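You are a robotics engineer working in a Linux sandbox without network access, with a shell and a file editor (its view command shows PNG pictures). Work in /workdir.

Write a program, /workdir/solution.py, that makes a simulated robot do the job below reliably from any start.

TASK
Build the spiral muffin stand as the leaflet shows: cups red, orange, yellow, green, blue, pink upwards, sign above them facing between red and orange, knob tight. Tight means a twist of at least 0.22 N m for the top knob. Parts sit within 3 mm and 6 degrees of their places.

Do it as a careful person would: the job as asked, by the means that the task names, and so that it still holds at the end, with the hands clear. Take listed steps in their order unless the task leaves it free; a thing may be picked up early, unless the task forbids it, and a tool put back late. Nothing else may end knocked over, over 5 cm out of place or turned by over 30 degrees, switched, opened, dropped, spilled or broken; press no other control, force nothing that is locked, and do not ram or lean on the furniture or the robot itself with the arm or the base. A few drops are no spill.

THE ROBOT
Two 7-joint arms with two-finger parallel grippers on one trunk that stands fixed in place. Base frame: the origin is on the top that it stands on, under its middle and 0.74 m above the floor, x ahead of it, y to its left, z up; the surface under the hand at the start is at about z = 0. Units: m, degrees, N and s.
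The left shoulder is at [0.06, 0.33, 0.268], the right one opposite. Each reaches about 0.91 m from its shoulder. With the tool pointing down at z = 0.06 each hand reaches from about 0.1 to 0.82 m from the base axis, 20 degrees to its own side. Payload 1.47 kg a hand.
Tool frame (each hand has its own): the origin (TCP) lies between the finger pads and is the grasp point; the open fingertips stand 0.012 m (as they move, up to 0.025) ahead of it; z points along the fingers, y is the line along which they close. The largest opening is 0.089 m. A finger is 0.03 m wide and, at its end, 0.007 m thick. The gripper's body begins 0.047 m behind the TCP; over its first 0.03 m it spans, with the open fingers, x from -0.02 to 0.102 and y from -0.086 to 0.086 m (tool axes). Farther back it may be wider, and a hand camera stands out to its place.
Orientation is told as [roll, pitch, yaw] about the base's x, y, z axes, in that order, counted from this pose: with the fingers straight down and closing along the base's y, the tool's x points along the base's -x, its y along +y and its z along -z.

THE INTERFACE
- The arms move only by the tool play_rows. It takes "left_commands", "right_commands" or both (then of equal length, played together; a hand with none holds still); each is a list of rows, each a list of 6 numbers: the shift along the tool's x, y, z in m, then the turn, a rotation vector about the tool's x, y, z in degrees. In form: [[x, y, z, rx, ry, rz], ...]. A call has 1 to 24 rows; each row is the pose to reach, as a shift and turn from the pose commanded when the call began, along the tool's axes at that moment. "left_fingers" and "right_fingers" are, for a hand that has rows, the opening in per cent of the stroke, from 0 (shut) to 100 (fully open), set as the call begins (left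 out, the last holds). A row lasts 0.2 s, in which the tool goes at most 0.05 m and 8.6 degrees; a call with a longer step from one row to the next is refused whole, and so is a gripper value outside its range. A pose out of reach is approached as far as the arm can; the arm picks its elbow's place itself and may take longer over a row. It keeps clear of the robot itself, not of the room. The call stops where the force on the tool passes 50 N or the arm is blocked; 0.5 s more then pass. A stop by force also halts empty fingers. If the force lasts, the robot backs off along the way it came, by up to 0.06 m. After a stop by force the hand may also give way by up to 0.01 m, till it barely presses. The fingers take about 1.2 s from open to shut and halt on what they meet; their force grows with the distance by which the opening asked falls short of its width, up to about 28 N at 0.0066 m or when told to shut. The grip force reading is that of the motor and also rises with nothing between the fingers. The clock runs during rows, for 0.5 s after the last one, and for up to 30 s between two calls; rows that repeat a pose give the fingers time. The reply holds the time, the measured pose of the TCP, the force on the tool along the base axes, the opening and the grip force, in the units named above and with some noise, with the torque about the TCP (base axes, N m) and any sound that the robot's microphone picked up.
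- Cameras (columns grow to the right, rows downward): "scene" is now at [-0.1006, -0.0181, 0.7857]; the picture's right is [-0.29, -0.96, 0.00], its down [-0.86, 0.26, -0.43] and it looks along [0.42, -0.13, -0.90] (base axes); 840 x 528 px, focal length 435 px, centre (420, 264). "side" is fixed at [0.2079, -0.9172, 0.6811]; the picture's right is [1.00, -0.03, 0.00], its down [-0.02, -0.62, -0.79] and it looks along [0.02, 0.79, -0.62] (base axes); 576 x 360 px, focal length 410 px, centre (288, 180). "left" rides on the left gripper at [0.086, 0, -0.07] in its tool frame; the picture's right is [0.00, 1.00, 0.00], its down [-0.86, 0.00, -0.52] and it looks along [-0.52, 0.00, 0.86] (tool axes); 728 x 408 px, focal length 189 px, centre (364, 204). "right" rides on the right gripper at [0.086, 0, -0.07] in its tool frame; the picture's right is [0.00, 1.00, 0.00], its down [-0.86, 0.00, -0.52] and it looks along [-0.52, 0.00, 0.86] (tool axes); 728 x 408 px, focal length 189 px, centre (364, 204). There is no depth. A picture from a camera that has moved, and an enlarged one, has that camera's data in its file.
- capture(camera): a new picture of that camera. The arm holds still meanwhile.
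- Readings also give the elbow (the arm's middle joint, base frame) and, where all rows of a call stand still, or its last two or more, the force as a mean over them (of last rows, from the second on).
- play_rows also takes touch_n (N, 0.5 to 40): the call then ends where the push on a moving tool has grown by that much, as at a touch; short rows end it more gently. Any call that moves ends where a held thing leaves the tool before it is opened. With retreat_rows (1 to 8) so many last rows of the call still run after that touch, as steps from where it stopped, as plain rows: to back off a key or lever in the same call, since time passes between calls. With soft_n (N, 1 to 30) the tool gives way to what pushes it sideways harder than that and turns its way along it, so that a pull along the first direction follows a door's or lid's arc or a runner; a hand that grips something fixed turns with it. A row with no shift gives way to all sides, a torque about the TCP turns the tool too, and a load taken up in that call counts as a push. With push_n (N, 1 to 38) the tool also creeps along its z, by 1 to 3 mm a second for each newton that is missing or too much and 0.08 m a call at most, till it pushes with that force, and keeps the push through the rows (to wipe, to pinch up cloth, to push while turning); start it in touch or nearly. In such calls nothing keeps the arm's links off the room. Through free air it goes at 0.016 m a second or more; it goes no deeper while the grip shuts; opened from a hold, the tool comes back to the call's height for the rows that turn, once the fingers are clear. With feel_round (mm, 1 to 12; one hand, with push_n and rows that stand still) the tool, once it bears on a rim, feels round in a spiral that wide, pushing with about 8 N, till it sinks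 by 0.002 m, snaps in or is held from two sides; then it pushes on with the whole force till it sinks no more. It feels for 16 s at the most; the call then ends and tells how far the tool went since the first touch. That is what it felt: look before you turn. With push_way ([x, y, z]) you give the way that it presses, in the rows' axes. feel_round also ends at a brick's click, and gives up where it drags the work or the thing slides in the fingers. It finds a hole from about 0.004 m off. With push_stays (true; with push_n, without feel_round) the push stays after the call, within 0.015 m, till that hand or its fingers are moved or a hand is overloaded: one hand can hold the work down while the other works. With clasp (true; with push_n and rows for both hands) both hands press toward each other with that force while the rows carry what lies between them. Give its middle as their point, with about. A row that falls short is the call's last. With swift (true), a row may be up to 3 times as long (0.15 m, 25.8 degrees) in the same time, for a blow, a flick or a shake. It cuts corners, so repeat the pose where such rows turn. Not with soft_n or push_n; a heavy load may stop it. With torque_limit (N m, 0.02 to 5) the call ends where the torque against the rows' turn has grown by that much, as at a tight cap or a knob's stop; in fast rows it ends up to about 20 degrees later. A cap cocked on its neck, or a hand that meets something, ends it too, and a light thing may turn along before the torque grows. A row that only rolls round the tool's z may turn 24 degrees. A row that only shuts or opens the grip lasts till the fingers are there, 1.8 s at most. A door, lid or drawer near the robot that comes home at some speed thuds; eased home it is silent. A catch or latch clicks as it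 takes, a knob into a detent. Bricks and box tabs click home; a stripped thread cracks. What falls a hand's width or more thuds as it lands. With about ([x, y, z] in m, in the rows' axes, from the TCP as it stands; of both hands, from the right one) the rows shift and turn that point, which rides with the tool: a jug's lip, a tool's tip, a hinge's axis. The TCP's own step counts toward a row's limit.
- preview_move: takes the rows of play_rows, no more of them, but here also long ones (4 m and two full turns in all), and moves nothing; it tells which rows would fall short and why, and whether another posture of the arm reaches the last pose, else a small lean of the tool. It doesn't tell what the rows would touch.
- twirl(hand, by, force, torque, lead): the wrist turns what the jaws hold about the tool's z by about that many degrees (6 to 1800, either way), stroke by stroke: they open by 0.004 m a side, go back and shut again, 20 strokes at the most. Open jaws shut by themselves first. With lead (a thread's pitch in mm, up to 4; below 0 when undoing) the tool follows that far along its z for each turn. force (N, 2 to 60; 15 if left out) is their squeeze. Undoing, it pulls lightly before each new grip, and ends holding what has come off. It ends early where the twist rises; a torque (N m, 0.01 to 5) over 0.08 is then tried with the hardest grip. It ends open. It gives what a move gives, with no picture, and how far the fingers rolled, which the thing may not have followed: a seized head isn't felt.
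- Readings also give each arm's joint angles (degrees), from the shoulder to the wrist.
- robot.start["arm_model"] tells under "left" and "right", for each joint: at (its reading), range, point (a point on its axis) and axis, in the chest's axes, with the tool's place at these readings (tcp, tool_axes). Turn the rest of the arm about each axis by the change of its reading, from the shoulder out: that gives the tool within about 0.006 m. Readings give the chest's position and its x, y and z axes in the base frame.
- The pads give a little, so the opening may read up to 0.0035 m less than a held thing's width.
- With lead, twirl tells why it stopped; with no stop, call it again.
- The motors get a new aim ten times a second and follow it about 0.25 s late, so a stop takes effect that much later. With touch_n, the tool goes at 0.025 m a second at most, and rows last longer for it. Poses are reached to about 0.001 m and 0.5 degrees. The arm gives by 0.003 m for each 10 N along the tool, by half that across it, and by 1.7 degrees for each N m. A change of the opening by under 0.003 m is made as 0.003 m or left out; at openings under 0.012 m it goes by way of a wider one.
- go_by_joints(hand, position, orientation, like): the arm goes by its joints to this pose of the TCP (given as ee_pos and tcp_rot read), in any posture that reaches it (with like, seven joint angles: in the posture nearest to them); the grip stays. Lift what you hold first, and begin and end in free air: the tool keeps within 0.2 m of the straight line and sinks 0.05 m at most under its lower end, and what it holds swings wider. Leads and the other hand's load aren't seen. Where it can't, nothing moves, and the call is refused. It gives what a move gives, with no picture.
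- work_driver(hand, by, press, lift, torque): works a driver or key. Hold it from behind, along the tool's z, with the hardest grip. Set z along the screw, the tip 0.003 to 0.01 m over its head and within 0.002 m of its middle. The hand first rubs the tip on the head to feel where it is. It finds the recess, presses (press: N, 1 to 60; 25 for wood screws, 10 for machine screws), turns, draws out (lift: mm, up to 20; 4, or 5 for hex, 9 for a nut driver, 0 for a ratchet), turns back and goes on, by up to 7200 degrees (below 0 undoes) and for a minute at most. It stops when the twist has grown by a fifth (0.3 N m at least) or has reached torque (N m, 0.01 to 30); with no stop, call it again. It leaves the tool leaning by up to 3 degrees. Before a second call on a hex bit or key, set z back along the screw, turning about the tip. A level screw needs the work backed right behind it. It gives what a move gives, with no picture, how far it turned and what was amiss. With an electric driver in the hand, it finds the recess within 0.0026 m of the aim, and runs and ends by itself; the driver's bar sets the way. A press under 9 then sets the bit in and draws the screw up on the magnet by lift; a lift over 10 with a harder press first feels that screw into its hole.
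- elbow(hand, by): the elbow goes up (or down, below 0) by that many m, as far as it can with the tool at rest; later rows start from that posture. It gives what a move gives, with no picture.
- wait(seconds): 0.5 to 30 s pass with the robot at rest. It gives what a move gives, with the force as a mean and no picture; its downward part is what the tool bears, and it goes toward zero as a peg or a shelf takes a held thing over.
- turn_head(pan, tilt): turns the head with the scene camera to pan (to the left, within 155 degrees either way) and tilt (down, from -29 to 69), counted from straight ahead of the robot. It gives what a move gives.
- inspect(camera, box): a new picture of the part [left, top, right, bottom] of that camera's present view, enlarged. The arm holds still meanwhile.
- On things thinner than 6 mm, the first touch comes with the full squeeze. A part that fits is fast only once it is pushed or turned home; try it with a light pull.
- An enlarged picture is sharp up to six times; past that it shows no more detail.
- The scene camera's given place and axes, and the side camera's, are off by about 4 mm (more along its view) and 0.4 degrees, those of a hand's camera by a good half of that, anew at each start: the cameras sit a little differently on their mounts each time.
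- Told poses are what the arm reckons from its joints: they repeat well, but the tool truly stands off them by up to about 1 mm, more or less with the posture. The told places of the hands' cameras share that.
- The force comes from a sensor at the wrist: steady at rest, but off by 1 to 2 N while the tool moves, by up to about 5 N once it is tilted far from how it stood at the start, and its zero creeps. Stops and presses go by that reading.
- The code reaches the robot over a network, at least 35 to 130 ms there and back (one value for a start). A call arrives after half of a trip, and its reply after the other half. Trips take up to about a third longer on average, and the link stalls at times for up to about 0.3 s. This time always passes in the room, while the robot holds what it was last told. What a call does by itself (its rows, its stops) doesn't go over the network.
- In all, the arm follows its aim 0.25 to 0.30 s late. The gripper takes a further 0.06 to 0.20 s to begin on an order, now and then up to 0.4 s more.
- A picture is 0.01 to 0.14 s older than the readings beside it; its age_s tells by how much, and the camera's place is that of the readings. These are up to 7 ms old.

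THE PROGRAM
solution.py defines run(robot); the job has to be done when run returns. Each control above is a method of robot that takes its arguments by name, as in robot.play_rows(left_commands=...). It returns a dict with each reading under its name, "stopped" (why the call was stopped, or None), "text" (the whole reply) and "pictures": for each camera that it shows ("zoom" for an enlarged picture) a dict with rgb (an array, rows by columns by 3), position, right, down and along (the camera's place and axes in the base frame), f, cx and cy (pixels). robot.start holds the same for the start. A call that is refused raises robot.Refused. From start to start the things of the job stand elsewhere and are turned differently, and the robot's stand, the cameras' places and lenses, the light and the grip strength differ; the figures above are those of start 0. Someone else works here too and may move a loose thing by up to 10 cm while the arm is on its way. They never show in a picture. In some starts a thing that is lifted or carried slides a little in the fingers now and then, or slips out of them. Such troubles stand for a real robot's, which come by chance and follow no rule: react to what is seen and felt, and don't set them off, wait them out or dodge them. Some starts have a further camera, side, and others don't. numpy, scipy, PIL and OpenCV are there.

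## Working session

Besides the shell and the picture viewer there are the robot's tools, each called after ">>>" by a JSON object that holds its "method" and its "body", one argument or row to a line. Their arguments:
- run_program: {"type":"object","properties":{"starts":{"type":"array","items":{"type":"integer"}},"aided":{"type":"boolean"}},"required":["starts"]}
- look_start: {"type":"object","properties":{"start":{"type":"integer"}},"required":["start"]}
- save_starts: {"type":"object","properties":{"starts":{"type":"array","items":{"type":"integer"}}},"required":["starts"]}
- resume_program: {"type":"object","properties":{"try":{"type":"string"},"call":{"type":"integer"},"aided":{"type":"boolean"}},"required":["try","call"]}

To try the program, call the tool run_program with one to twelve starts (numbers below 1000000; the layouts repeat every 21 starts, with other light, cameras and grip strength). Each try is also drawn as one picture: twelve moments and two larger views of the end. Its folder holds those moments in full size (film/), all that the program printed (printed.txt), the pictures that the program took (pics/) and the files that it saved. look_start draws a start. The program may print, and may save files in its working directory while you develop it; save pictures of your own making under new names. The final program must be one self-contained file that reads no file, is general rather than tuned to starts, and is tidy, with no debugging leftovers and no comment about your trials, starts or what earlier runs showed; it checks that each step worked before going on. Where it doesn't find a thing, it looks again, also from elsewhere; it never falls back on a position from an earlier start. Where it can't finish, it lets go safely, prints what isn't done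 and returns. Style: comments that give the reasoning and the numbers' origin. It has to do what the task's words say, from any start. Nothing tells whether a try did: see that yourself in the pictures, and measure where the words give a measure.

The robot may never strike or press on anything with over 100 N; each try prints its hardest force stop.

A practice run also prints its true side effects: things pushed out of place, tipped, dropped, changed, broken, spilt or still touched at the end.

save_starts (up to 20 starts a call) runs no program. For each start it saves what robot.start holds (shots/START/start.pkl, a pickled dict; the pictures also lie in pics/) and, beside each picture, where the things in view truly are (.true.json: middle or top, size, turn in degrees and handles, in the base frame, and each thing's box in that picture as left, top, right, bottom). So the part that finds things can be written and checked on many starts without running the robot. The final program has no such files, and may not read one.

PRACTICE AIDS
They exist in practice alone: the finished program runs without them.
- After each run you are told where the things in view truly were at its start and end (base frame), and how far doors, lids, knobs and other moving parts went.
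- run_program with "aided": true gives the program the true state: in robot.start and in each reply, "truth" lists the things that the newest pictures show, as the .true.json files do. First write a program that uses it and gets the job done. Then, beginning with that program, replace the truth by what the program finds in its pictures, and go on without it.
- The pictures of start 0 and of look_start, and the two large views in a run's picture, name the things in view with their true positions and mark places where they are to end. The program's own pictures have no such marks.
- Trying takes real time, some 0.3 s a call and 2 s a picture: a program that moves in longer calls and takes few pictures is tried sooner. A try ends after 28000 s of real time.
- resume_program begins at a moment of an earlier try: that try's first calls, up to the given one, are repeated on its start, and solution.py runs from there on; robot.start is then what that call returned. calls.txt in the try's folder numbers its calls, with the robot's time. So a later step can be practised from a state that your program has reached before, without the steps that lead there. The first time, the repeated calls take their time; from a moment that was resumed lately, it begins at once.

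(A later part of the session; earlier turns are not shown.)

View /workdir/runs/053_start316/film.png

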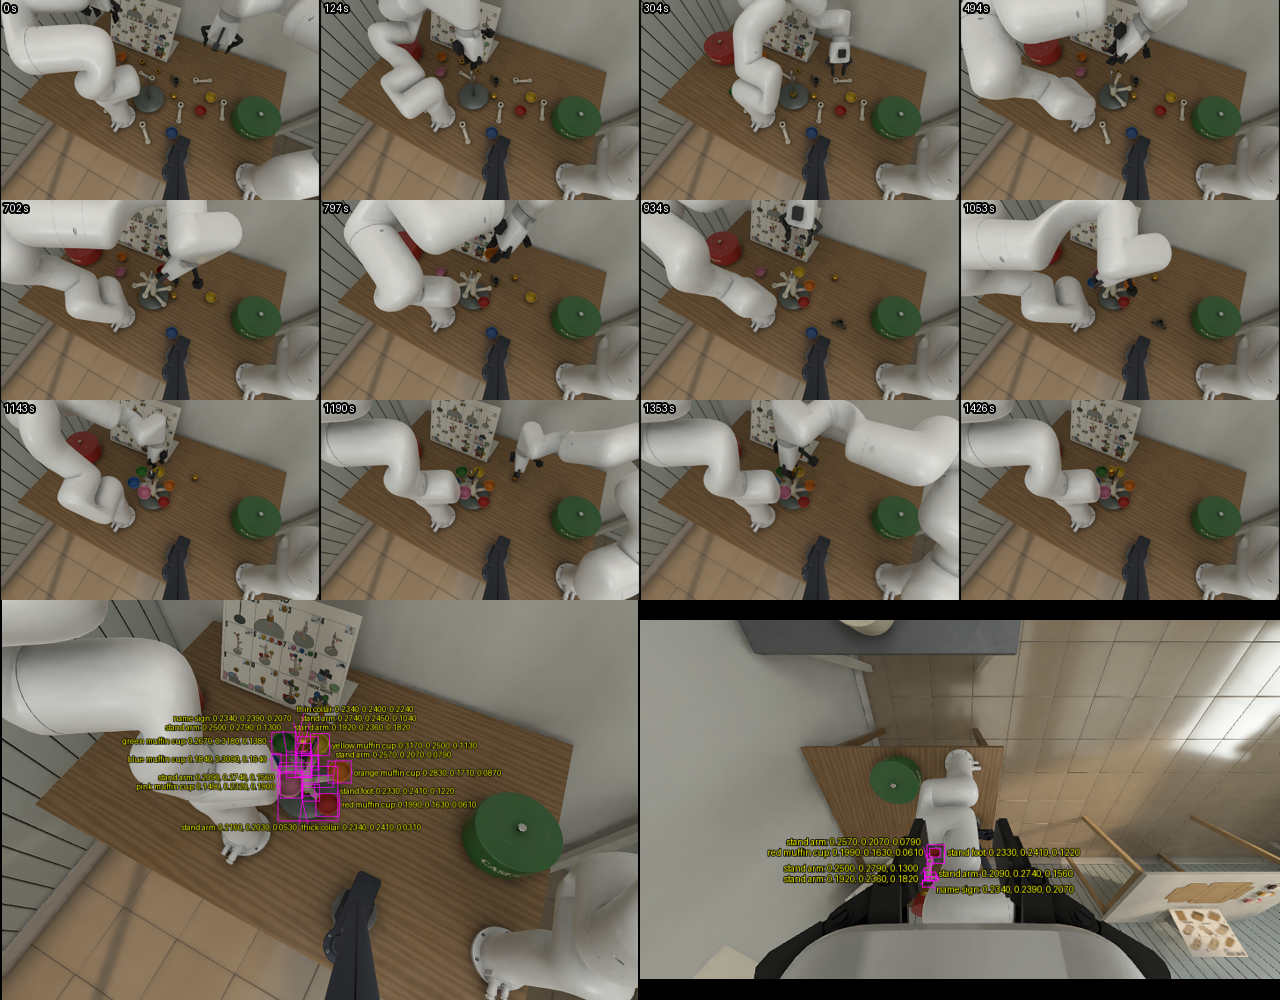

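>>> {"method": "run_program", "body": {
  "starts": [321,322,323,324,325,326,328,329,330,331,394,416]
}}

```text
start 321: the program ran to its end; ended at 1292 s after 835 calls; force stops 0; side effects: none; picture: runs/054_start321/film.png
truly, at the start (base frame, m): stand foot middle [0.229, 0.098, 0.122], turned 175.0 degrees; thick collar middle [0.053, 0.217, 0.009], turned 4.0 degrees; stand arm middle [0.254, 0.242, 0.013], turned 175.0 degrees; red muffin cup middle [0.309, -0.19, 0.014], turned -101.0 degrees; stand arm middle [0.488, 0.256, 0.013], turned -49.0 degrees; orange muffin cup middle [0.439, 0.41, 0.014], turned 70.0 degrees; stand arm middle [0.395, 0.238, 0.013], turned 90.0 degrees; yellow muffin cup middle [0.417, -0.26, 0.014], turned 61.0 degrees; stand arm middle [0.144, -0.07, 0.013], turned 140.0 degrees; green muffin cup middle [0.18, 0.391, 0.014], turned -60.0 degrees; stand arm middle [0.111, -0.198, 0.013], turned -149.0 degrees; blue muffin cup middle [0.222, -0.182, 0.014], turned -104.0 degrees; stand arm middle [0.292, -0.056, 0.013], turned 148.0 degrees; pink muffin cup middle [0.328, 0.423, 0.014], turned 99.0 degrees; name sign middle [0.427, -0.127, 0.013], turned -101.0 degrees; thin collar middle [0.427, 0.041, 0.004], turned 104.0 degrees
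truly, at the end (base frame, m): stand foot middle [0.229, 0.098, 0.122], turned 175.0 degrees; thick collar middle [0.229, 0.098, 0.031], turned 114.0 degrees; stand arm middle [0.253, 0.132, 0.13], turned 55.0 degrees; red muffin cup middle [0.182, 0.028, 0.061], turned 135.0 degrees; stand arm middle [0.206, 0.064, 0.053], turned -124.0 degrees; orange muffin cup middle [0.266, 0.021, 0.087], turned 38.0 degrees; stand arm middle [0.247, 0.061, 0.079], turned -64.0 degrees; yellow muffin cup middle [0.314, 0.092, 0.113], turned 11.0 degrees; stand arm middle [0.212, 0.135, 0.156], turned 115.0 degrees; green muffin cup middle [0.278, 0.167, 0.138], turned -47.0 degrees; stand arm middle [0.188, 0.101, 0.182], turned 175.0 degrees; blue muffin cup middle [0.193, 0.175, 0.164], turned 160.0 degrees; stand arm middle [0.271, 0.095, 0.104], turned -4.0 degrees; pink muffin cup middle [0.145, 0.105, 0.19], turned 8.0 degrees; name sign middle [0.229, 0.096, 0.208], turned -5.0 degrees; thin collar middle [0.23, 0.098, 0.224], turned 112.0 degrees
Looking again, since the left arm was stopped on its way: stopped (left hand): the held thing left the tool; the commanded pose is now the measured one.
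The knob has borne a twist of 0.34 N m.
The muffin stand is built.

start 322: the program ran to its end; ended at 1235 s after 797 calls; force stops 0; side effects: none; picture: runs/054_start322/film.png
truly, at the start (base frame, m): stand foot middle [0.29, 0.2, 0.122], turned -90.0 degrees; thick collar middle [0.482, 0.161, 0.009], turned -81.0 degrees; stand arm middle [0.134, 0.427, 0.013], turned 175.0 degrees; red muffin cup middle [0.307, -0.145, 0.014], turned -90.0 degrees; stand arm middle [0.178, 0.334, 0.013], turned -164.0 degrees; orange muffin cup middle [0.43, 0.486, 0.014], turned -52.0 degrees; stand arm middle [0.443, 0.254, 0.013], turned -58.0 degrees; yellow muffin cup middle [0.413, -0.021, 0.014], turned -108.0 degrees; stand arm middle [0.113, 0.207, 0.013], turned 78.0 degrees; green muffin cup middle [0.154, 0.501, 0.014], turned -101.0 degrees; stand arm middle [0.176, 0.022, 0.013], turned -55.0 degrees; blue muffin cup middle [0.091, -0.085, 0.014], turned -99.0 degrees; stand arm middle [0.286, 0.03, 0.013], turned -80.0 degrees; pink muffin cup middle [0.332, 0.461, 0.014], turned -76.0 degrees; name sign middle [0.533, 0.083, 0.013], turned 41.0 degrees; thin collar middle [0.339, 0.585, 0.004], turned 25.0 degrees
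truly, at the end (base frame, m): stand foot middle [0.29, 0.2, 0.122], turned -90.0 degrees; thick collar middle [0.29, 0.2, 0.031], turned 30.0 degrees; stand arm middle [0.254, 0.179, 0.182], turned -150.0 degrees; red muffin cup middle [0.291, 0.115, 0.061], turned 15.0 degrees; stand arm middle [0.291, 0.159, 0.053], turned -90.0 degrees; orange muffin cup middle [0.364, 0.158, 0.087], turned -127.0 degrees; stand arm middle [0.254, 0.221, 0.156], turned 150.0 degrees; yellow muffin cup middle [0.363, 0.243, 0.113], turned -32.0 degrees; stand arm middle [0.29, 0.241, 0.13], turned 90.0 degrees; green muffin cup middle [0.29, 0.285, 0.138], turned -161.0 degrees; stand arm middle [0.326, 0.221, 0.104], turned 30.0 degrees; blue muffin cup middle [0.216, 0.242, 0.164], turned -70.0 degrees; stand arm middle [0.326, 0.18, 0.079], turned -30.0 degrees; pink muffin cup middle [0.216, 0.158, 0.19], turned 179.0 degrees; name sign middle [0.291, 0.199, 0.207], turned 30.0 degrees; thin collar middle [0.291, 0.2, 0.224], turned -31.0 degrees
The knob has borne a twist of 0.34 N m.
The muffin stand is built.

start 323: the program ran to its end; ended at 1354 s after 881 calls; force stops 0; side effects: none; picture: runs/054_start323/film.png
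truly, at the start (base frame, m): stand foot middle [0.29, -0.1, 0.122], turned -90.0 degrees; thick collar middle [0.41, 0.077, 0.009], turned 101.0 degrees; stand arm middle [0.269, 0.088, 0.013], turned 117.0 degrees; red muffin cup middle [0.312, -0.403, 0.014], turned 0.0 degrees; stand arm middle [0.446, -0.038, 0.013], turned -104.0 degrees; orange muffin cup middle [0.443, 0.22, 0.014], turned -17.0 degrees; stand arm middle [0.05, 0.116, 0.013], turned -147.0 degrees; yellow muffin cup middle [0.41, -0.42, 0.014], turned -99.0 degrees; stand arm middle [0.087, -0.496, 0.013], turned -30.0 degrees; green muffin cup middle [0.182, 0.209, 0.014], turned -71.0 degrees; stand arm middle [0.201, -0.277, 0.013], turned -95.0 degrees; blue muffin cup middle [0.223, -0.411, 0.014], turned -98.0 degrees; stand arm middle [0.288, -0.277, 0.013], turned -72.0 degrees; pink muffin cup middle [0.325, 0.205, 0.014], turned -97.0 degrees; name sign middle [0.448, -0.296, 0.013], turned -91.0 degrees; thin collar middle [0.168, -0.158, 0.004], turned 62.0 degrees
truly, at the end (base frame, m): stand foot middle [0.29, -0.1, 0.122], turned -90.0 degrees; thick collar middle [0.29, -0.1, 0.031], turned -150.0 degrees; stand arm middle [0.326, -0.079, 0.079], turned 30.0 degrees; red muffin cup middle [0.363, -0.142, 0.061], turned -30.0 degrees; stand arm middle [0.289, -0.059, 0.105], turned 91.0 degrees; orange muffin cup middle [0.363, -0.058, 0.087], turned -45.0 degrees; stand arm middle [0.326, -0.121, 0.053], turned -30.0 degrees; yellow muffin cup middle [0.288, -0.015, 0.113], turned -9.0 degrees; stand arm middle [0.254, -0.121, 0.156], turned -150.0 degrees; green muffin cup middle [0.216, -0.059, 0.138], turned 64.0 degrees; stand arm middle [0.254, -0.08, 0.13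], turned 151.0 degrees; blue muffin cup middle [0.217, -0.143, 0.164], turned -158.0 degrees; stand arm middle [0.29, -0.141, 0.182], turned -90.0 degrees; pink muffin cup middle [0.29, -0.185, 0.19], turned -156.0 degrees; name sign middle [0.292, -0.1, 0.208], turned 90.0 degrees; thin collar middle [0.29, -0.1, 0.224], turned 30.0 degrees
The knob has borne a twist of 0.34 N m.
The muffin stand is built.

start 324: the program ran to its end; ended at 1216 s after 792 calls; force stops 0; side effects: none; picture: runs/054_start324/film.png
truly, at the start (base frame, m): stand foot middle [0.285, -0.198, 0.122], turned -92.0 degrees; thick collar middle [0.32, 0.168, 0.009], turned 0.0 degrees; stand arm middle [0.207, -0.026, 0.013], turned 87.0 degrees; red muffin cup middle [0.308, -0.545, 0.014], turned -58.0 degrees; stand arm middle [0.08, 0.184, 0.013], turned -174.0 degrees; orange muffin cup middle [0.459, 0.05, 0.014], turned 62.0 degrees; stand arm middle [0.347, -0.042, 0.013], turned -138.0 degrees; yellow muffin cup middle [0.277, -0.4, 0.014], turned -98.0 degrees; stand arm middle [0.107, -0.066, 0.013], turned 107.0 degrees; green muffin cup middle [0.205, 0.087, 0.014], turned -66.0 degrees; stand arm middle [0.132, -0.191, 0.013], turned 135.0 degrees; blue muffin cup middle [0.129, -0.481, 0.014], turned -79.0 degrees; stand arm middle [0.158, -0.403, 0.013], turned 170.0 degrees; pink muffin cup middle [0.337, 0.06, 0.014], turned -90.0 degrees; name sign middle [0.46, -0.394, 0.013], turned -49.0 degrees; thin collar middle [0.462, -0.072, 0.004], turned -22.0 degrees
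truly, at the end (base frame, m): stand foot middle [0.285, -0.198, 0.122], turned -92.0 degrees; thick collar middle [0.284, -0.198, 0.031], turned 147.0 degrees; stand arm middle [0.321, -0.179, 0.079], turned 27.0 degrees; red muffin cup middle [0.356, -0.244, 0.061], turned -137.0 degrees; stand arm middle [0.25, -0.176, 0.13], turned 148.0 degrees; orange muffin cup middle [0.36, -0.16, 0.087], turned 14.0 degrees; stand arm middle [0.286, -0.157, 0.105], turned 88.0 degrees; yellow muffin cup middle [0.288, -0.114, 0.113], turned 5.0 degrees; stand arm middle [0.283, -0.24, 0.182], turned -92.0 degrees; green muffin cup middle [0.213, -0.153, 0.138], turned -37.0 degrees; stand arm middle [0.319, -0.221, 0.053], turned -33.0 degrees; blue muffin cup middle [0.21, -0.238, 0.164], turned -51.0 degrees; stand arm middle [0.248, -0.218, 0.156], turned -152.0 degrees; pink muffin cup middle [0.282, -0.283, 0.19], turned -138.0 degrees; name sign middle [0.287, -0.198, 0.208], turned 88.0 degrees; thin collar middle [0.285, -0.198, 0.224], turned -33.0 degrees
The knob has borne a twist of 0.34 N m.
The muffin stand is built.

start 325: the program ran to its end; ended at 1387 s after 867 calls; force stops 0; side effects: none; picture: runs/054_start325/film.png
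truly, at the start (base frame, m): stand foot middle [0.259, 0.234, 0.122], turned -88.0 degrees; thick collar middle [0.298, 0.375, 0.009], turned -120.0 degrees; stand arm middle [0.15, 0.447, 0.013], turned -107.0 degrees; red muffin cup middle [0.308, -0.094, 0.014], turned -108.0 degrees; stand arm middle [0.429, 0.156, 0.013], turned 93.0 degrees; orange muffin cup middle [0.396, 0.436, 0.014], turned 105.0 degrees; stand arm middle [0.183, 0.565, 0.013], turned 166.0 degrees; yellow muffin cup middle [0.414, -0.12, 0.014], turned -71.0 degrees; stand arm middle [0.126, 0.058, 0.013], turned 18.0 degrees; green muffin cup middle [0.225, 0.492, 0.014], turned -90.0 degrees; stand arm middle [0.259, 0.031, 0.013], turned -110.0 degrees; blue muffin cup middle [0.173, -0.122, 0.014], turned -98.0 degrees; stand arm middle [0.609, 0.116, 0.013], turned -58.0 degrees; pink muffin cup middle [0.305, 0.506, 0.014], turned -88.0 degrees; name sign middle [0.445, -0.005, 0.013], turned -89.0 degrees; thin collar middle [0.379, 0.303, 0.004], turned -153.0 degrees
truly, at the end (base frame, m): stand foot middle [0.259, 0.234, 0.122], turned -88.0 degrees; thick collar middle [0.259, 0.234, 0.031], turned -88.0 degrees; stand arm middle [0.258, 0.275, 0.156], turned 92.0 degrees; red muffin cup middle [0.187, 0.19, 0.061], turned -91.0 degrees; stand arm middle [0.296, 0.214, 0.104], turned -29.0 degrees; orange muffin cup middle [0.262, 0.149, 0.087], turned -29.0 degrees; stand arm middle [0.294, 0.256, 0.13], turned 32.0 degrees; yellow muffin cup middle [0.333, 0.194, 0.113], turned -144.0 degrees; stand arm middle [0.223, 0.253, 0.182], turned 152.0 degrees; green muffin cup middle [0.332, 0.279, 0.138], turned -89.0 degrees; stand arm middle [0.224, 0.212, 0.053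], turned -148.0 degrees; blue muffin cup middle [0.257, 0.319, 0.164], turned -38.0 degrees; stand arm middle [0.26, 0.193, 0.079], turned -88.0 degrees; pink muffin cup middle [0.185, 0.274, 0.19], turned -103.0 degrees; name sign middle [0.258, 0.232, 0.207], turned -29.0 degrees; thin collar middle [0.259, 0.233, 0.224], turned -149.0 degrees
The knob has borne a twist of 0.34 N m.
The muffin stand is built.

start 326: the program ran to its end; ended at 1427 s after 938 calls; force stops 0; side effects: none; picture: runs/054_start326/film.png
truly, at the start (base frame, m): stand foot middle [0.303, -0.075, 0.122], turned -90.0 degrees; thick collar middle [0.422, 0.115, 0.009], turned 172.0 degrees; stand arm middle [0.053, 0.127, 0.013], turned 66.0 degrees; red muffin cup middle [0.281, -0.311, 0.014], turned -107.0 degrees; stand arm middle [0.127, -0.151, 0.013], turned -72.0 degrees; orange muffin cup middle [0.443, 0.241, 0.014], turned -18.0 degrees; stand arm middle [0.219, 0.098, 0.013], turned 154.0 degrees; yellow muffin cup middle [0.323, -0.423, 0.014], turned -92.0 degrees; stand arm middle [0.471, -0.157, 0.013], turned -92.0 degrees; green muffin cup middle [0.157, 0.207, 0.014], turned -96.0 degrees; stand arm middle [0.136, -0.514, 0.013], turned -164.0 degrees; blue muffin cup middle [0.177, -0.378, 0.014], turned -95.0 degrees; stand arm middle [0.264, -0.223, 0.013], turned 174.0 degrees; pink muffin cup middle [0.336, 0.211, 0.014], turned -90.0 degrees; name sign middle [0.46, -0.278, 0.013], turned -111.0 degrees; thin collar middle [0.489, 0.144, 0.004], turned 51.0 degrees
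truly, at the end (base frame, m): stand foot middle [0.303, -0.074, 0.122], turned -89.0 degrees; thick collar middle [0.304, -0.074, 0.031], turned 155.0 degrees; stand arm middle [0.304, -0.115, 0.182], turned -90.0 degrees; red muffin cup middle [0.378, -0.115, 0.061], turned -119.0 degrees; stand arm middle [0.268, -0.095, 0.156], turned -150.0 degrees; orange muffin cup middle [0.375, -0.03, 0.087], turned 74.0 degrees; stand arm middle [0.304, -0.033, 0.104], turned 89.0 degrees; yellow muffin cup middle [0.305, 0.011, 0.113], turned -63.0 degrees; stand arm middle [0.34, -0.094, 0.053], turned -28.0 degrees; green muffin cup middle [0.23, -0.033, 0.138], turned 55.0 degrees; stand arm middle [0.267, -0.054, 0.13], turned 151.0 degrees; blue muffin cup middle [0.23, -0.117, 0.164], turned 69.0 degrees; stand arm middle [0.339, -0.052, 0.079], turned 31.0 degrees; pink muffin cup middle [0.304, -0.159, 0.19], turned -167.0 degrees; name sign middle [0.305, -0.074, 0.207], turned 89.0 degrees; thin collar middle [0.304, -0.074, 0.224], turned 32.0 degrees
Looking again, since the thick collar slipped out of the fingers.
The knob has borne a twist of 0.34 N m.
The muffin stand is built.

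start 328: the program ran to its end; ended at 1463 s after 919 calls; force stops 0; side effects: none; picture: runs/054_start328/film.png
truly, at the start (base frame, m): stand foot middle [0.285, -0.043, 0.122], turned -83.0 degrees; thick collar middle [0.115, -0.102, 0.009], turned -44.0 degrees; stand arm middle [0.418, 0.023, 0.013], turned 88.0 degrees; red muffin cup middle [0.305, -0.363, 0.014], turned -97.0 degrees; stand arm middle [0.173, 0.125, 0.013], turned 78.0 degrees; orange muffin cup middle [0.476, 0.144, 0.014], turned -75.0 degrees; stand arm middle [0.366, 0.139, 0.013], turned -2.0 degrees; yellow muffin cup middle [0.457, -0.292, 0.014], turned -108.0 degrees; stand arm middle [0.029, -0.144, 0.013], turned 63.0 degrees; green muffin cup middle [0.205, 0.274, 0.014], turned -103.0 degrees; stand arm middle [0.491, -0.004, 0.013], turned -88.0 degrees; blue muffin cup middle [0.201, -0.338, 0.014], turned -86.0 degrees; stand arm middle [0.188, -0.221, 0.013], turned -93.0 degrees; pink muffin cup middle [0.39, 0.22, 0.014], turned -77.0 degrees; name sign middle [0.32, -0.218, 0.013], turned -56.0 degrees; thin collar middle [0.365, 0.325, 0.004], turned -108.0 degrees
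truly, at the end (base frame, m): stand foot middle [0.285, -0.043, 0.122], turned -83.0 degrees; thick collar middle [0.285, -0.043, 0.031], turned 37.0 degrees; stand arm middle [0.318, -0.018, 0.079], turned 37.0 degrees; red muffin cup middle [0.364, -0.075, 0.061], turned 109.0 degrees; stand arm middle [0.324, -0.059, 0.053], turned -23.0 degrees; orange muffin cup middle [0.353, 0.009, 0.087], turned 21.0 degrees; stand arm middle [0.252, -0.068, 0.156], turned -144.0 degrees; yellow muffin cup middle [0.275, 0.042, 0.113], turned -39.0 degrees; stand arm middle [0.29, -0.084, 0.182], turned -84.0 degrees; green muffin cup middle [0.207, -0.009, 0.138], turned -170.0 degrees; stand arm middle [0.28, -0.002, 0.104], turned 97.0 degrees; blue muffin cup middle [0.217, -0.094, 0.164], turned 25.0 degrees; stand arm middle [0.247, -0.027, 0.13], turned 157.0 degrees; pink muffin cup middle [0.295, -0.127, 0.19], turned -116.0 degrees; name sign middle [0.287, -0.042, 0.208], turned -84.0 degrees; thin collar middle [0.286, -0.042, 0.224], turned -143.0 degrees
Looking again, since the arm slipped out of the fingers.
Looking again, since the arm does not lie as it was seen.
Looking again, since the arm slipped out of the fingers.
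Looking again, since the left arm was stopped on its way: stopped (left hand): the held thing left the tool; the commanded pose is now the measured one.
The knob has borne a twist of 0.34 N m.
The muffin stand is built.

start 329: the program ran to its end; ended at 1222 s after 819 calls; force stops 0; side effects: none; picture: runs/054_start329/film.png
truly, at the start (base frame, m): stand foot middle [0.289, -0.201, 0.122], turned -90.0 degrees; thick collar middle [0.431, 0.153, 0.009], turned 94.0 degrees; stand arm middle [0.116, -0.036, 0.013], turned 14.0 degrees; red muffin cup middle [0.321, -0.505, 0.014], turned -81.0 degrees; stand arm middle [0.168, -0.173, 0.013], turned 90.0 degrees; orange muffin cup middle [0.411, 0.068, 0.014], turned -117.0 degrees; stand arm middle [0.279, -0.033, 0.013], turned 68.0 degrees; yellow muffin cup middle [0.401, -0.509, 0.014], turned -92.0 degrees; stand arm middle [0.202, -0.398, 0.013], turned 150.0 degrees; green muffin cup middle [0.213, 0.134, 0.014], turned 71.0 degrees; stand arm middle [0.495, -0.483, 0.013], turned -52.0 degrees; blue muffin cup middle [0.083, -0.447, 0.014], turned -60.0 degrees; stand arm middle [0.322, -0.37, 0.013], turned -94.0 degrees; pink muffin cup middle [0.318, 0.134, 0.014], turned -109.0 degrees; name sign middle [0.467, -0.29, 0.013], turned -94.0 degrees; thin collar middle [0.467, -0.031, 0.004], turned -77.0 degrees
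truly, at the end (base frame, m): stand foot middle [0.289, -0.201, 0.122], turned -91.0 degrees; thick collar middle [0.289, -0.201, 0.031], turned 150.0 degrees; stand arm middle [0.289, -0.242, 0.182], turned -91.0 degrees; red muffin cup middle [0.362, -0.244, 0.061], turned -97.0 degrees; stand arm middle [0.325, -0.222, 0.053], turned -31.0 degrees; orange muffin cup middle [0.363, -0.159, 0.087], turned -28.0 degrees; stand arm middle [0.289, -0.16, 0.104], turned 90.0 degrees; yellow muffin cup middle [0.289, -0.116, 0.113], turned -3.0 degrees; stand arm middle [0.253, -0.18, 0.13], turned 150.0 degrees; green muffin cup middle [0.216, -0.158, 0.138], turned 146.0 degrees; stand arm middle [0.325, -0.18, 0.079], turned 30.0 degrees; blue muffin cup middle [0.215, -0.242, 0.164], turned -45.0 degrees; stand arm middle [0.253, -0.221, 0.156], turned -151.0 degrees; pink muffin cup middle [0.288, -0.286, 0.19], turned -110.0 degrees; name sign middle [0.291, -0.201, 0.208], turned 89.0 degrees; thin collar middle [0.29, -0.201, 0.224], turned -91.0 degrees
The knob has borne a twist of 0.34 N m.
The muffin stand is built.

start 330: the program ran to its end; ended at 1191 s after 799 calls; force stops 0; side effects: none; picture: runs/054_start330/film.png
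truly, at the start (base frame, m): stand foot middle [0.29, 0.1, 0.122], turned -90.0 degrees; thick collar middle [0.251, 0.302, 0.009], turned -71.0 degrees; stand arm middle [0.112, 0.509, 0.013], turned 92.0 degrees; red muffin cup middle [0.308, -0.192, 0.014], turned -82.0 degrees; stand arm middle [0.374, 0.276, 0.013], turned 106.0 degrees; orange muffin cup middle [0.463, 0.417, 0.014], turned -165.0 degrees; stand arm middle [0.455, 0.293, 0.013], turned 108.0 degrees; yellow muffin cup middle [0.466, -0.196, 0.014], turned -57.0 degrees; stand arm middle [0.186, -0.068, 0.013], turned -135.0 degrees; green muffin cup middle [0.19, 0.432, 0.014], turned -87.0 degrees; stand arm middle [0.163, 0.225, 0.013], turned 180.0 degrees; blue muffin cup middle [0.179, -0.214, 0.014], turned -92.0 degrees; stand arm middle [0.507, -0.08, 0.013], turned 52.0 degrees; pink muffin cup middle [0.328, 0.391, 0.014], turned -101.0 degrees; name sign middle [0.399, -0.066, 0.013], turned -147.0 degrees; thin collar middle [0.294, 0.482, 0.004], turned -54.0 degrees
truly, at the end (base frame, m): stand foot middle [0.29, 0.1, 0.122], turned -90.0 degrees; thick collar middle [0.29, 0.1, 0.031], turned -30.0 degrees; stand arm middle [0.254, 0.121, 0.182], turned 150.0 degrees; red muffin cup middle [0.217, 0.058, 0.061], turned 142.0 degrees; stand arm middle [0.326, 0.079, 0.104], turned -30.0 degrees; orange muffin cup middle [0.29, 0.015, 0.087], turned 59.0 degrees; stand arm middle [0.326, 0.121, 0.13], turned 30.0 degrees; yellow muffin cup middle [0.363, 0.057, 0.113], turned -88.0 degrees; stand arm middle [0.254, 0.08, 0.053], turned -150.0 degrees; green muffin cup middle [0.364, 0.142, 0.138], turned -73.0 degrees; stand arm middle [0.29, 0.142, 0.156], turned 90.0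 degrees; blue muffin cup middle [0.29, 0.185, 0.164], turned -77.0 degrees; stand arm middle [0.29, 0.059, 0.079], turned -90.0 degrees; pink muffin cup middle [0.217, 0.143, 0.19], turned -148.0 degrees; name sign middle [0.289, 0.099, 0.207], turned -31.0 degrees; thin collar middle [0.29, 0.1, 0.224], turned -91.0 degrees
The knob has borne a twist of 0.34 N m.
The muffin stand is built.

start 331: the program ran to its end; ended at 1300 s after 1003 calls; force stops 0; side effects: none; picture: runs/054_start331/film.png
truly, at the start (base frame, m): stand foot middle [0.24, -0.221, 0.122], turned 87.0 degrees; thick collar middle [0.21, 0.032, 0.009], turned 96.0 degrees; stand arm middle [0.162, -0.064, 0.013], turned -132.0 degrees; red muffin cup middle [0.312, -0.506, 0.014], turned -77.0 degrees; stand arm middle [0.287, -0.051, 0.013], turned 63.0 degrees; orange muffin cup middle [0.472, 0.059, 0.014], turned 6.0 degrees; stand arm middle [0.383, -0.079, 0.013], turned 85.0 degrees; yellow muffin cup middle [0.472, -0.355, 0.014], turned -53.0 degrees; stand arm middle [0.494, -0.259, 0.013], turned -24.0 degrees; green muffin cup middle [0.12, 0.075, 0.014], turned 107.0 degrees; stand arm middle [0.111, -0.465, 0.013], turned -176.0 degrees; blue muffin cup middle [0.227, -0.521, 0.014], turned -102.0 degrees; stand arm middle [0.254, -0.384, 0.013], turned -156.0 degrees; pink muffin cup middle [0.282, 0.159, 0.014], turned 69.0 degrees; name sign middle [0.364, -0.395, 0.013], turned -71.0 degrees; thin collar middle [0.455, -0.106, 0.004], turned -23.0 degrees
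truly, at the end (base frame, m): stand foot middle [0.24, -0.221, 0.122], turned 87.0 degrees; thick collar middle [0.24, -0.221, 0.031], turned 147.0 degrees; stand arm middle [0.238, -0.263, 0.053], turned -93.0 degrees; red muffin cup middle [0.235, -0.306, 0.061], turned -96.0 degrees; stand arm middle [0.275, -0.244, 0.078], turned -33.0 degrees; orange muffin cup middle [0.311, -0.268, 0.086], turned -163.0 degrees; stand arm middle [0.277, -0.203, 0.104], turned 27.0 degrees; yellow muffin cup middle [0.316, -0.183, 0.112], turned -27.0 degrees; stand arm middle [0.242, -0.18, 0.13], turned 87.0 degrees; green muffin cup middle [0.245, -0.136, 0.137], turned 149.0 degrees; stand arm middle [0.205, -0.198, 0.155], turned 147.0 degrees; blue muffin cup middle [0.169, -0.175, 0.163], turned 0.0 degrees; stand arm middle [0.203, -0.24, 0.181], turned -153.0 degrees; pink muffin cup middle [0.164, -0.259, 0.188], turned -70.0 degrees; name sign middle [0.241, -0.223, 0.208], turned 26.0 degrees; thin collar middle [0.24, -0.221, 0.225], turned -34.0 degrees
Looking again, since the left arm was stopped on its way: stopped (left hand): the held thing left the tool; the commanded pose is now the measured one.
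Looking again, since the knob does not lie as it was seen.
Looking again, since the fingers did not close on the knob.
Looking again, since the knob does not lie as it was seen.
Looking again, since the fingers did not close on the knob.
Looking again, since the fingers did not close on the knob.
Looking again, since the knob does not lie as it was seen.
Gave up: the fingers did not close on the knob. Not done: knob.

start 394: the program ran to its end; ended at 1125 s after 783 calls; force stops 0; side effects: none; picture: runs/054_start394/film.png
truly, at the start (base frame, m): stand foot middle [0.24, -0.221, 0.122], turned 87.0 degrees; thick collar middle [0.21, 0.032, 0.009], turned 96.0 degrees; stand arm middle [0.162, -0.063, 0.013], turned -132.0 degrees; red muffin cup middle [0.312, -0.505, 0.014], turned -77.0 degrees; stand arm middle [0.287, -0.051, 0.013], turned 63.0 degrees; orange muffin cup middle [0.472, 0.059, 0.014], turned 6.0 degrees; stand arm middle [0.383, -0.079, 0.013], turned 85.0 degrees; yellow muffin cup middle [0.472, -0.355, 0.014], turned -53.0 degrees; stand arm middle [0.494, -0.259, 0.013], turned -24.0 degrees; green muffin cup middle [0.12, 0.075, 0.014], turned 107.0 degrees; stand arm middle [0.111, -0.465, 0.013], turned -176.0 degrees; blue muffin cup middle [0.227, -0.521, 0.014], turned -102.0 degrees; stand arm middle [0.254, -0.384, 0.013], turned -156.0 degrees; pink muffin cup middle [0.282, 0.159, 0.014], turned 69.0 degrees; name sign middle [0.364, -0.395, 0.013], turned -71.0 degrees; thin collar middle [0.455, -0.105, 0.004], turned -23.0 degrees
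truly, at the end (base frame, m): stand foot middle [0.24, -0.221, 0.122], turned 87.0 degrees; thick collar middle [0.24, -0.221, 0.031], turned 146.0 degrees; stand arm middle [0.238, -0.262, 0.053], turned -93.0 degrees; red muffin cup middle [0.236, -0.305, 0.061], turned -95.0 degrees; stand arm middle [0.275, -0.243, 0.079], turned -33.0 degrees; orange muffin cup middle [0.311, -0.267, 0.087], turned -147.0 degrees; stand arm middle [0.277, -0.202, 0.104], turned 27.0 degrees; yellow muffin cup middle [0.315, -0.182, 0.113], turned -26.0 degrees; stand arm middle [0.242, -0.18, 0.13], turned 87.0 degrees; green muffin cup middle [0.245, -0.137, 0.138], turned 150.0 degrees; stand arm middle [0.205, -0.199, 0.156], turned 147.0 degrees; blue muffin cup middle [0.169, -0.175, 0.164], turned 1.0 degrees; stand arm middle [0.203, -0.24, 0.182], turned -153.0 degrees; pink muffin cup middle [0.165, -0.259, 0.19], turned -71.0 degrees; name sign middle [0.241, -0.223, 0.208], turned 27.0 degrees; thin collar middle [0.241, -0.221, 0.224], turned -34.0 degrees
The knob has borne a twist of 0.34 N m.
The muffin stand is built.

start 416: the program ran to its end; ended at 1207 s after 807 calls; force stops 0; side effects: none; picture: runs/054_start416/film.png
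truly, at the start (base frame, m): stand foot middle [0.29, -0.05, 0.122], turned -90.0 degrees; thick collar middle [0.111, -0.032, 0.009], turned 71.0 degrees; stand arm middle [0.181, 0.119, 0.013], turned 34.0 degrees; red muffin cup middle [0.3, -0.334, 0.014], turned -84.0 degrees; stand arm middle [0.445, 0.047, 0.013], turned 122.0 degrees; orange muffin cup middle [0.452, 0.296, 0.014], turned -44.0 degrees; stand arm middle [0.324, 0.116, 0.013], turned -44.0 degrees; yellow muffin cup middle [0.405, -0.248, 0.014], turned -97.0 degrees; stand arm middle [0.162, -0.211, 0.013], turned 124.0 degrees; green muffin cup middle [0.119, 0.223, 0.014], turned -67.0 degrees; stand arm middle [0.312, -0.216, 0.013], turned 89.0 degrees; blue muffin cup middle [0.193, -0.335, 0.014], turned -123.0 degrees; stand arm middle [0.327, -0.432, 0.013], turned 174.0 degrees; pink muffin cup middle [0.336, 0.281, 0.014], turned -119.0 degrees; name sign middle [0.489, -0.196, 0.013], turned -83.0 degrees; thin collar middle [0.498, -0.084, 0.004], turned -129.0 degrees
truly, at the end (base frame, m): stand foot middle [0.29, -0.05, 0.122], turned -90.0 degrees; thick collar middle [0.29, -0.05, 0.031], turned 29.0 degrees; stand arm middle [0.326, -0.029, 0.079], turned 30.0 degrees; red muffin cup middle [0.363, -0.092, 0.061], turned -159.0 degrees; stand arm middle [0.254, -0.029, 0.13], turned 150.0 degrees; orange muffin cup middle [0.363, -0.008, 0.087], turned 121.0 degrees; stand arm middle [0.326, -0.071, 0.053], turned -30.0 degrees; yellow muffin cup middle [0.29, 0.034, 0.113], turned -81.0 degrees; stand arm middle [0.29, -0.009, 0.105], turned 90.0 degrees; green muffin cup middle [0.216, -0.008, 0.138], turned 113.0 degrees; stand arm middle [0.29, -0.091, 0.182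], turned -90.0 degrees; blue muffin cup middle [0.217, -0.092, 0.164], turned 42.0 degrees; stand arm middle [0.254, -0.071, 0.156], turned -150.0 degrees; pink muffin cup middle [0.29, -0.135, 0.19], turned -104.0 degrees; name sign middle [0.292, -0.05, 0.208], turned 90.0 degrees; thin collar middle [0.291, -0.05, 0.225], turned -91.0 degrees
The knob has borne a twist of 0.34 N m.
The muffin stand is built.
```

View /workdir/runs/054_start331/film.png

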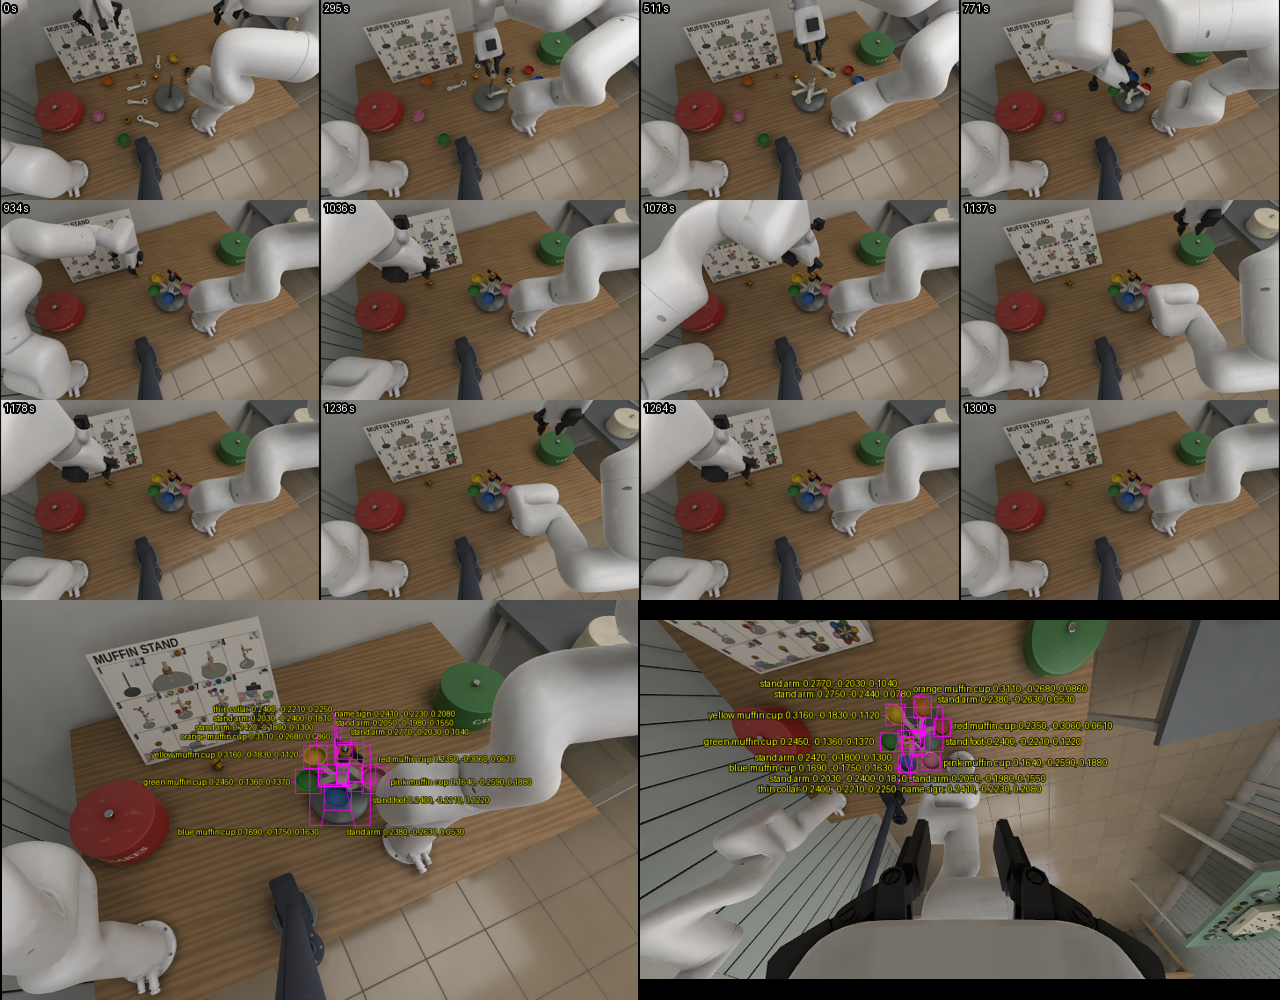

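```bash
cd /workdir && ls runs/054_start331 && ls runs/054_start331/pics | tail -60 | tr '\n' ' ' && wc -l runs/054_start331/calls.txt && sed -n '735,860p' runs/054_start331/calls.txt | cut -c1-220; wc -l src/*.py
```

```text
calls.txt
film
film.png
pics
printed.txt
solution.py
927_scene.json 927_scene.png 928_zoom.json 928_zoom.png 929_zoom.json 929_zoom.png 930_zoom.json 930_zoom.png 931_zoom.json 931_zoom.png 932_zoom.json 932_zoom.png 933_zoom.json 933_zoom.png 934_zoom.json 934_zoom.png 936_scene.json 936_scene.png 937_zoom.json 937_zoom.png 944_scene.json 944_scene.png 945_zoom.json 945_zoom.png 951_scene.json 951_scene.png 953_zoom.json 953_zoom.png 955_zoom.json 955_zoom.png 960_scene.json 960_scene.png 968_scene.json 968_scene.png 969_zoom.json 969_zoom.png 970_zoom.json 970_zoom.png 971_zoom.json 971_zoom.png 972_zoom.json 972_zoom.png 973_zoom.json 973_zoom.png 974_zoom.json 974_zoom.png 975_zoom.json 975_zoom.png 977_scene.json 977_scene.png 978_zoom.json 978_zoom.png 985_scene.json 985_scene.png 986_zoom.json 986_zoom.png 995_scene.json 995_scene.png 997_zoom.json 997_zoom.png 1002 runs/054_start331/calls.txt
735 981.1 s go_by_joints
736 983.2 s go_by_joints
737 985.3 s go_by_joints
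738 985.4 s capture
739 985.9 s inspect
740 988.1 s inspect
741 988.3 s inspect
742 988.5 s inspect
743 988.6 s inspect
744 988.8 s inspect
745 988.9 s inspect
746 990.9 s go_by_joints
747 991.0 s capture
748 991.6 s inspect
749 993.9 s go_by_joints
750 995.5 s go_by_joints
751 996.8 s go_by_joints
752 999.1 s go_by_joints
753 1000.7 s go_by_joints
754 1002.2 s go_by_joints
755 1002.4 s capture
756 1002.9 s inspect
757 1007.2 s play_rows
758 1008.8 s go_by_joints
759 1010.4 s go_by_joints
760 1012.1 s go_by_joints
761 1014.3 s go_by_joints
762 1015.7 s go_by_joints
763 1016.9 s go_by_joints
764 1019.1 s go_by_joints
765 1020.5 s go_by_joints
766 1022.4 s go_by_joints
767 1022.5 s capture
768 1023.1 s preview_move
769 1023.2 s inspect
770 1024.2 s play_rows
771 1025.2 s play_rows
772 1026.7 s go_by_joints
773 1028.4 s go_by_joints
774 1030.2 s go_by_joints
775 1030.3 s capture
776 1030.9 s inspect
777 1033.4 s inspect
778 1033.6 s inspect
779 1033.7 s inspect
780 1033.9 s inspect
781 1034.1 s inspect
782 1034.2 s inspect
783 1036.1 s go_by_joints
784 1036.2 s capture
785 1036.8 s inspect
786 1038.4 s go_by_joints
787 1039.9 s go_by_joints
788 1041.3 s go_by_joints
789 1042.8 s go_by_joints
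790 1044.4 s go_by_joints
791 1046.0 s go_by_joints
792 1046.1 s capture
793 1046.7 s inspect
794 1051.5 s play_rows
795 1053.0 s go_by_joints
796 1054.4 s go_by_joints
797 1055.9 s go_by_joints
798 1057.1 s go_by_joints
799 1057.2 s capture
800 1057.9 s preview_move
801 1058.0 s inspect
802 1059.3 s play_rows
803 1059.5 s inspect
804 1062.7 s play_rows
805 1064.2 s play_rows
806 1065.4 s play_rows
807 1066.8 s play_rows
808 1067.0 s capture
809 1069.2 s go_by_joints
810 1070.8 s go_by_joints
811 1072.2 s go_by_joints
812 1073.5 s go_by_joints
813 1074.8 s go_by_joints
814 1076.2 s go_by_joints
815 1078.2 s go_by_joints
816 1078.3 s capture
817 1078.9 s inspect
818 1081.5 s inspect
819 1081.7 s inspect
820 1082.0 s inspect
821 1082.2 s inspect
822 1082.4 s inspect
823 1082.7 s inspect
824 1085.4 s go_by_joints
825 1085.5 s capture
826 1086.1 s inspect
827 1087.7 s go_by_joints
828 1089.1 s go_by_joints
829 1090.5 s go_by_joints
830 1091.9 s go_by_joints
831 1093.5 s go_by_joints
832 1095.1 s go_by_joints
833 1095.2 s capture
834 1095.8 s inspect
835 1099.0 s play_rows
836 1100.6 s go_by_joints
837 1102.2 s go_by_joints
838 1104.5 s go_by_joints
839 1106.7 s go_by_joints
840 1108.3 s go_by_joints
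841 1110.3 s go_by_joints
842 1112.1 s go_by_joints
843 1114.0 s go_by_joints
844 1114.1 s capture
845 1114.8 s preview_move
846 1114.8 s inspect
847 1115.8 s play_rows
848 1116.8 s play_rows
849 1119.0 s go_by_joints
850 1120.5 s go_by_joints
851 1120.6 s capture
852 1121.2 s inspect
853 1123.7 s inspect
854 1123.9 s inspect
855 1124.0 s inspect
856 1124.2 s inspect
857 1124.4 s inspect
858 1124.5 s inspect
859 1126.4 s go_by_joints
860 1126.5 s capture
   100 src/a_base.py
    94 src/b_shape.py
   204 src/c_parts.py
   124 src/d_arm.py
   251 src/e_room.py
   124 src/f_view.py
   218 src/f_yfind.py
   118 src/g_rig.py
   212 src/h_eyes.py
   301 src/i_plan.py
   513 src/j_job.py
  2259 total
```

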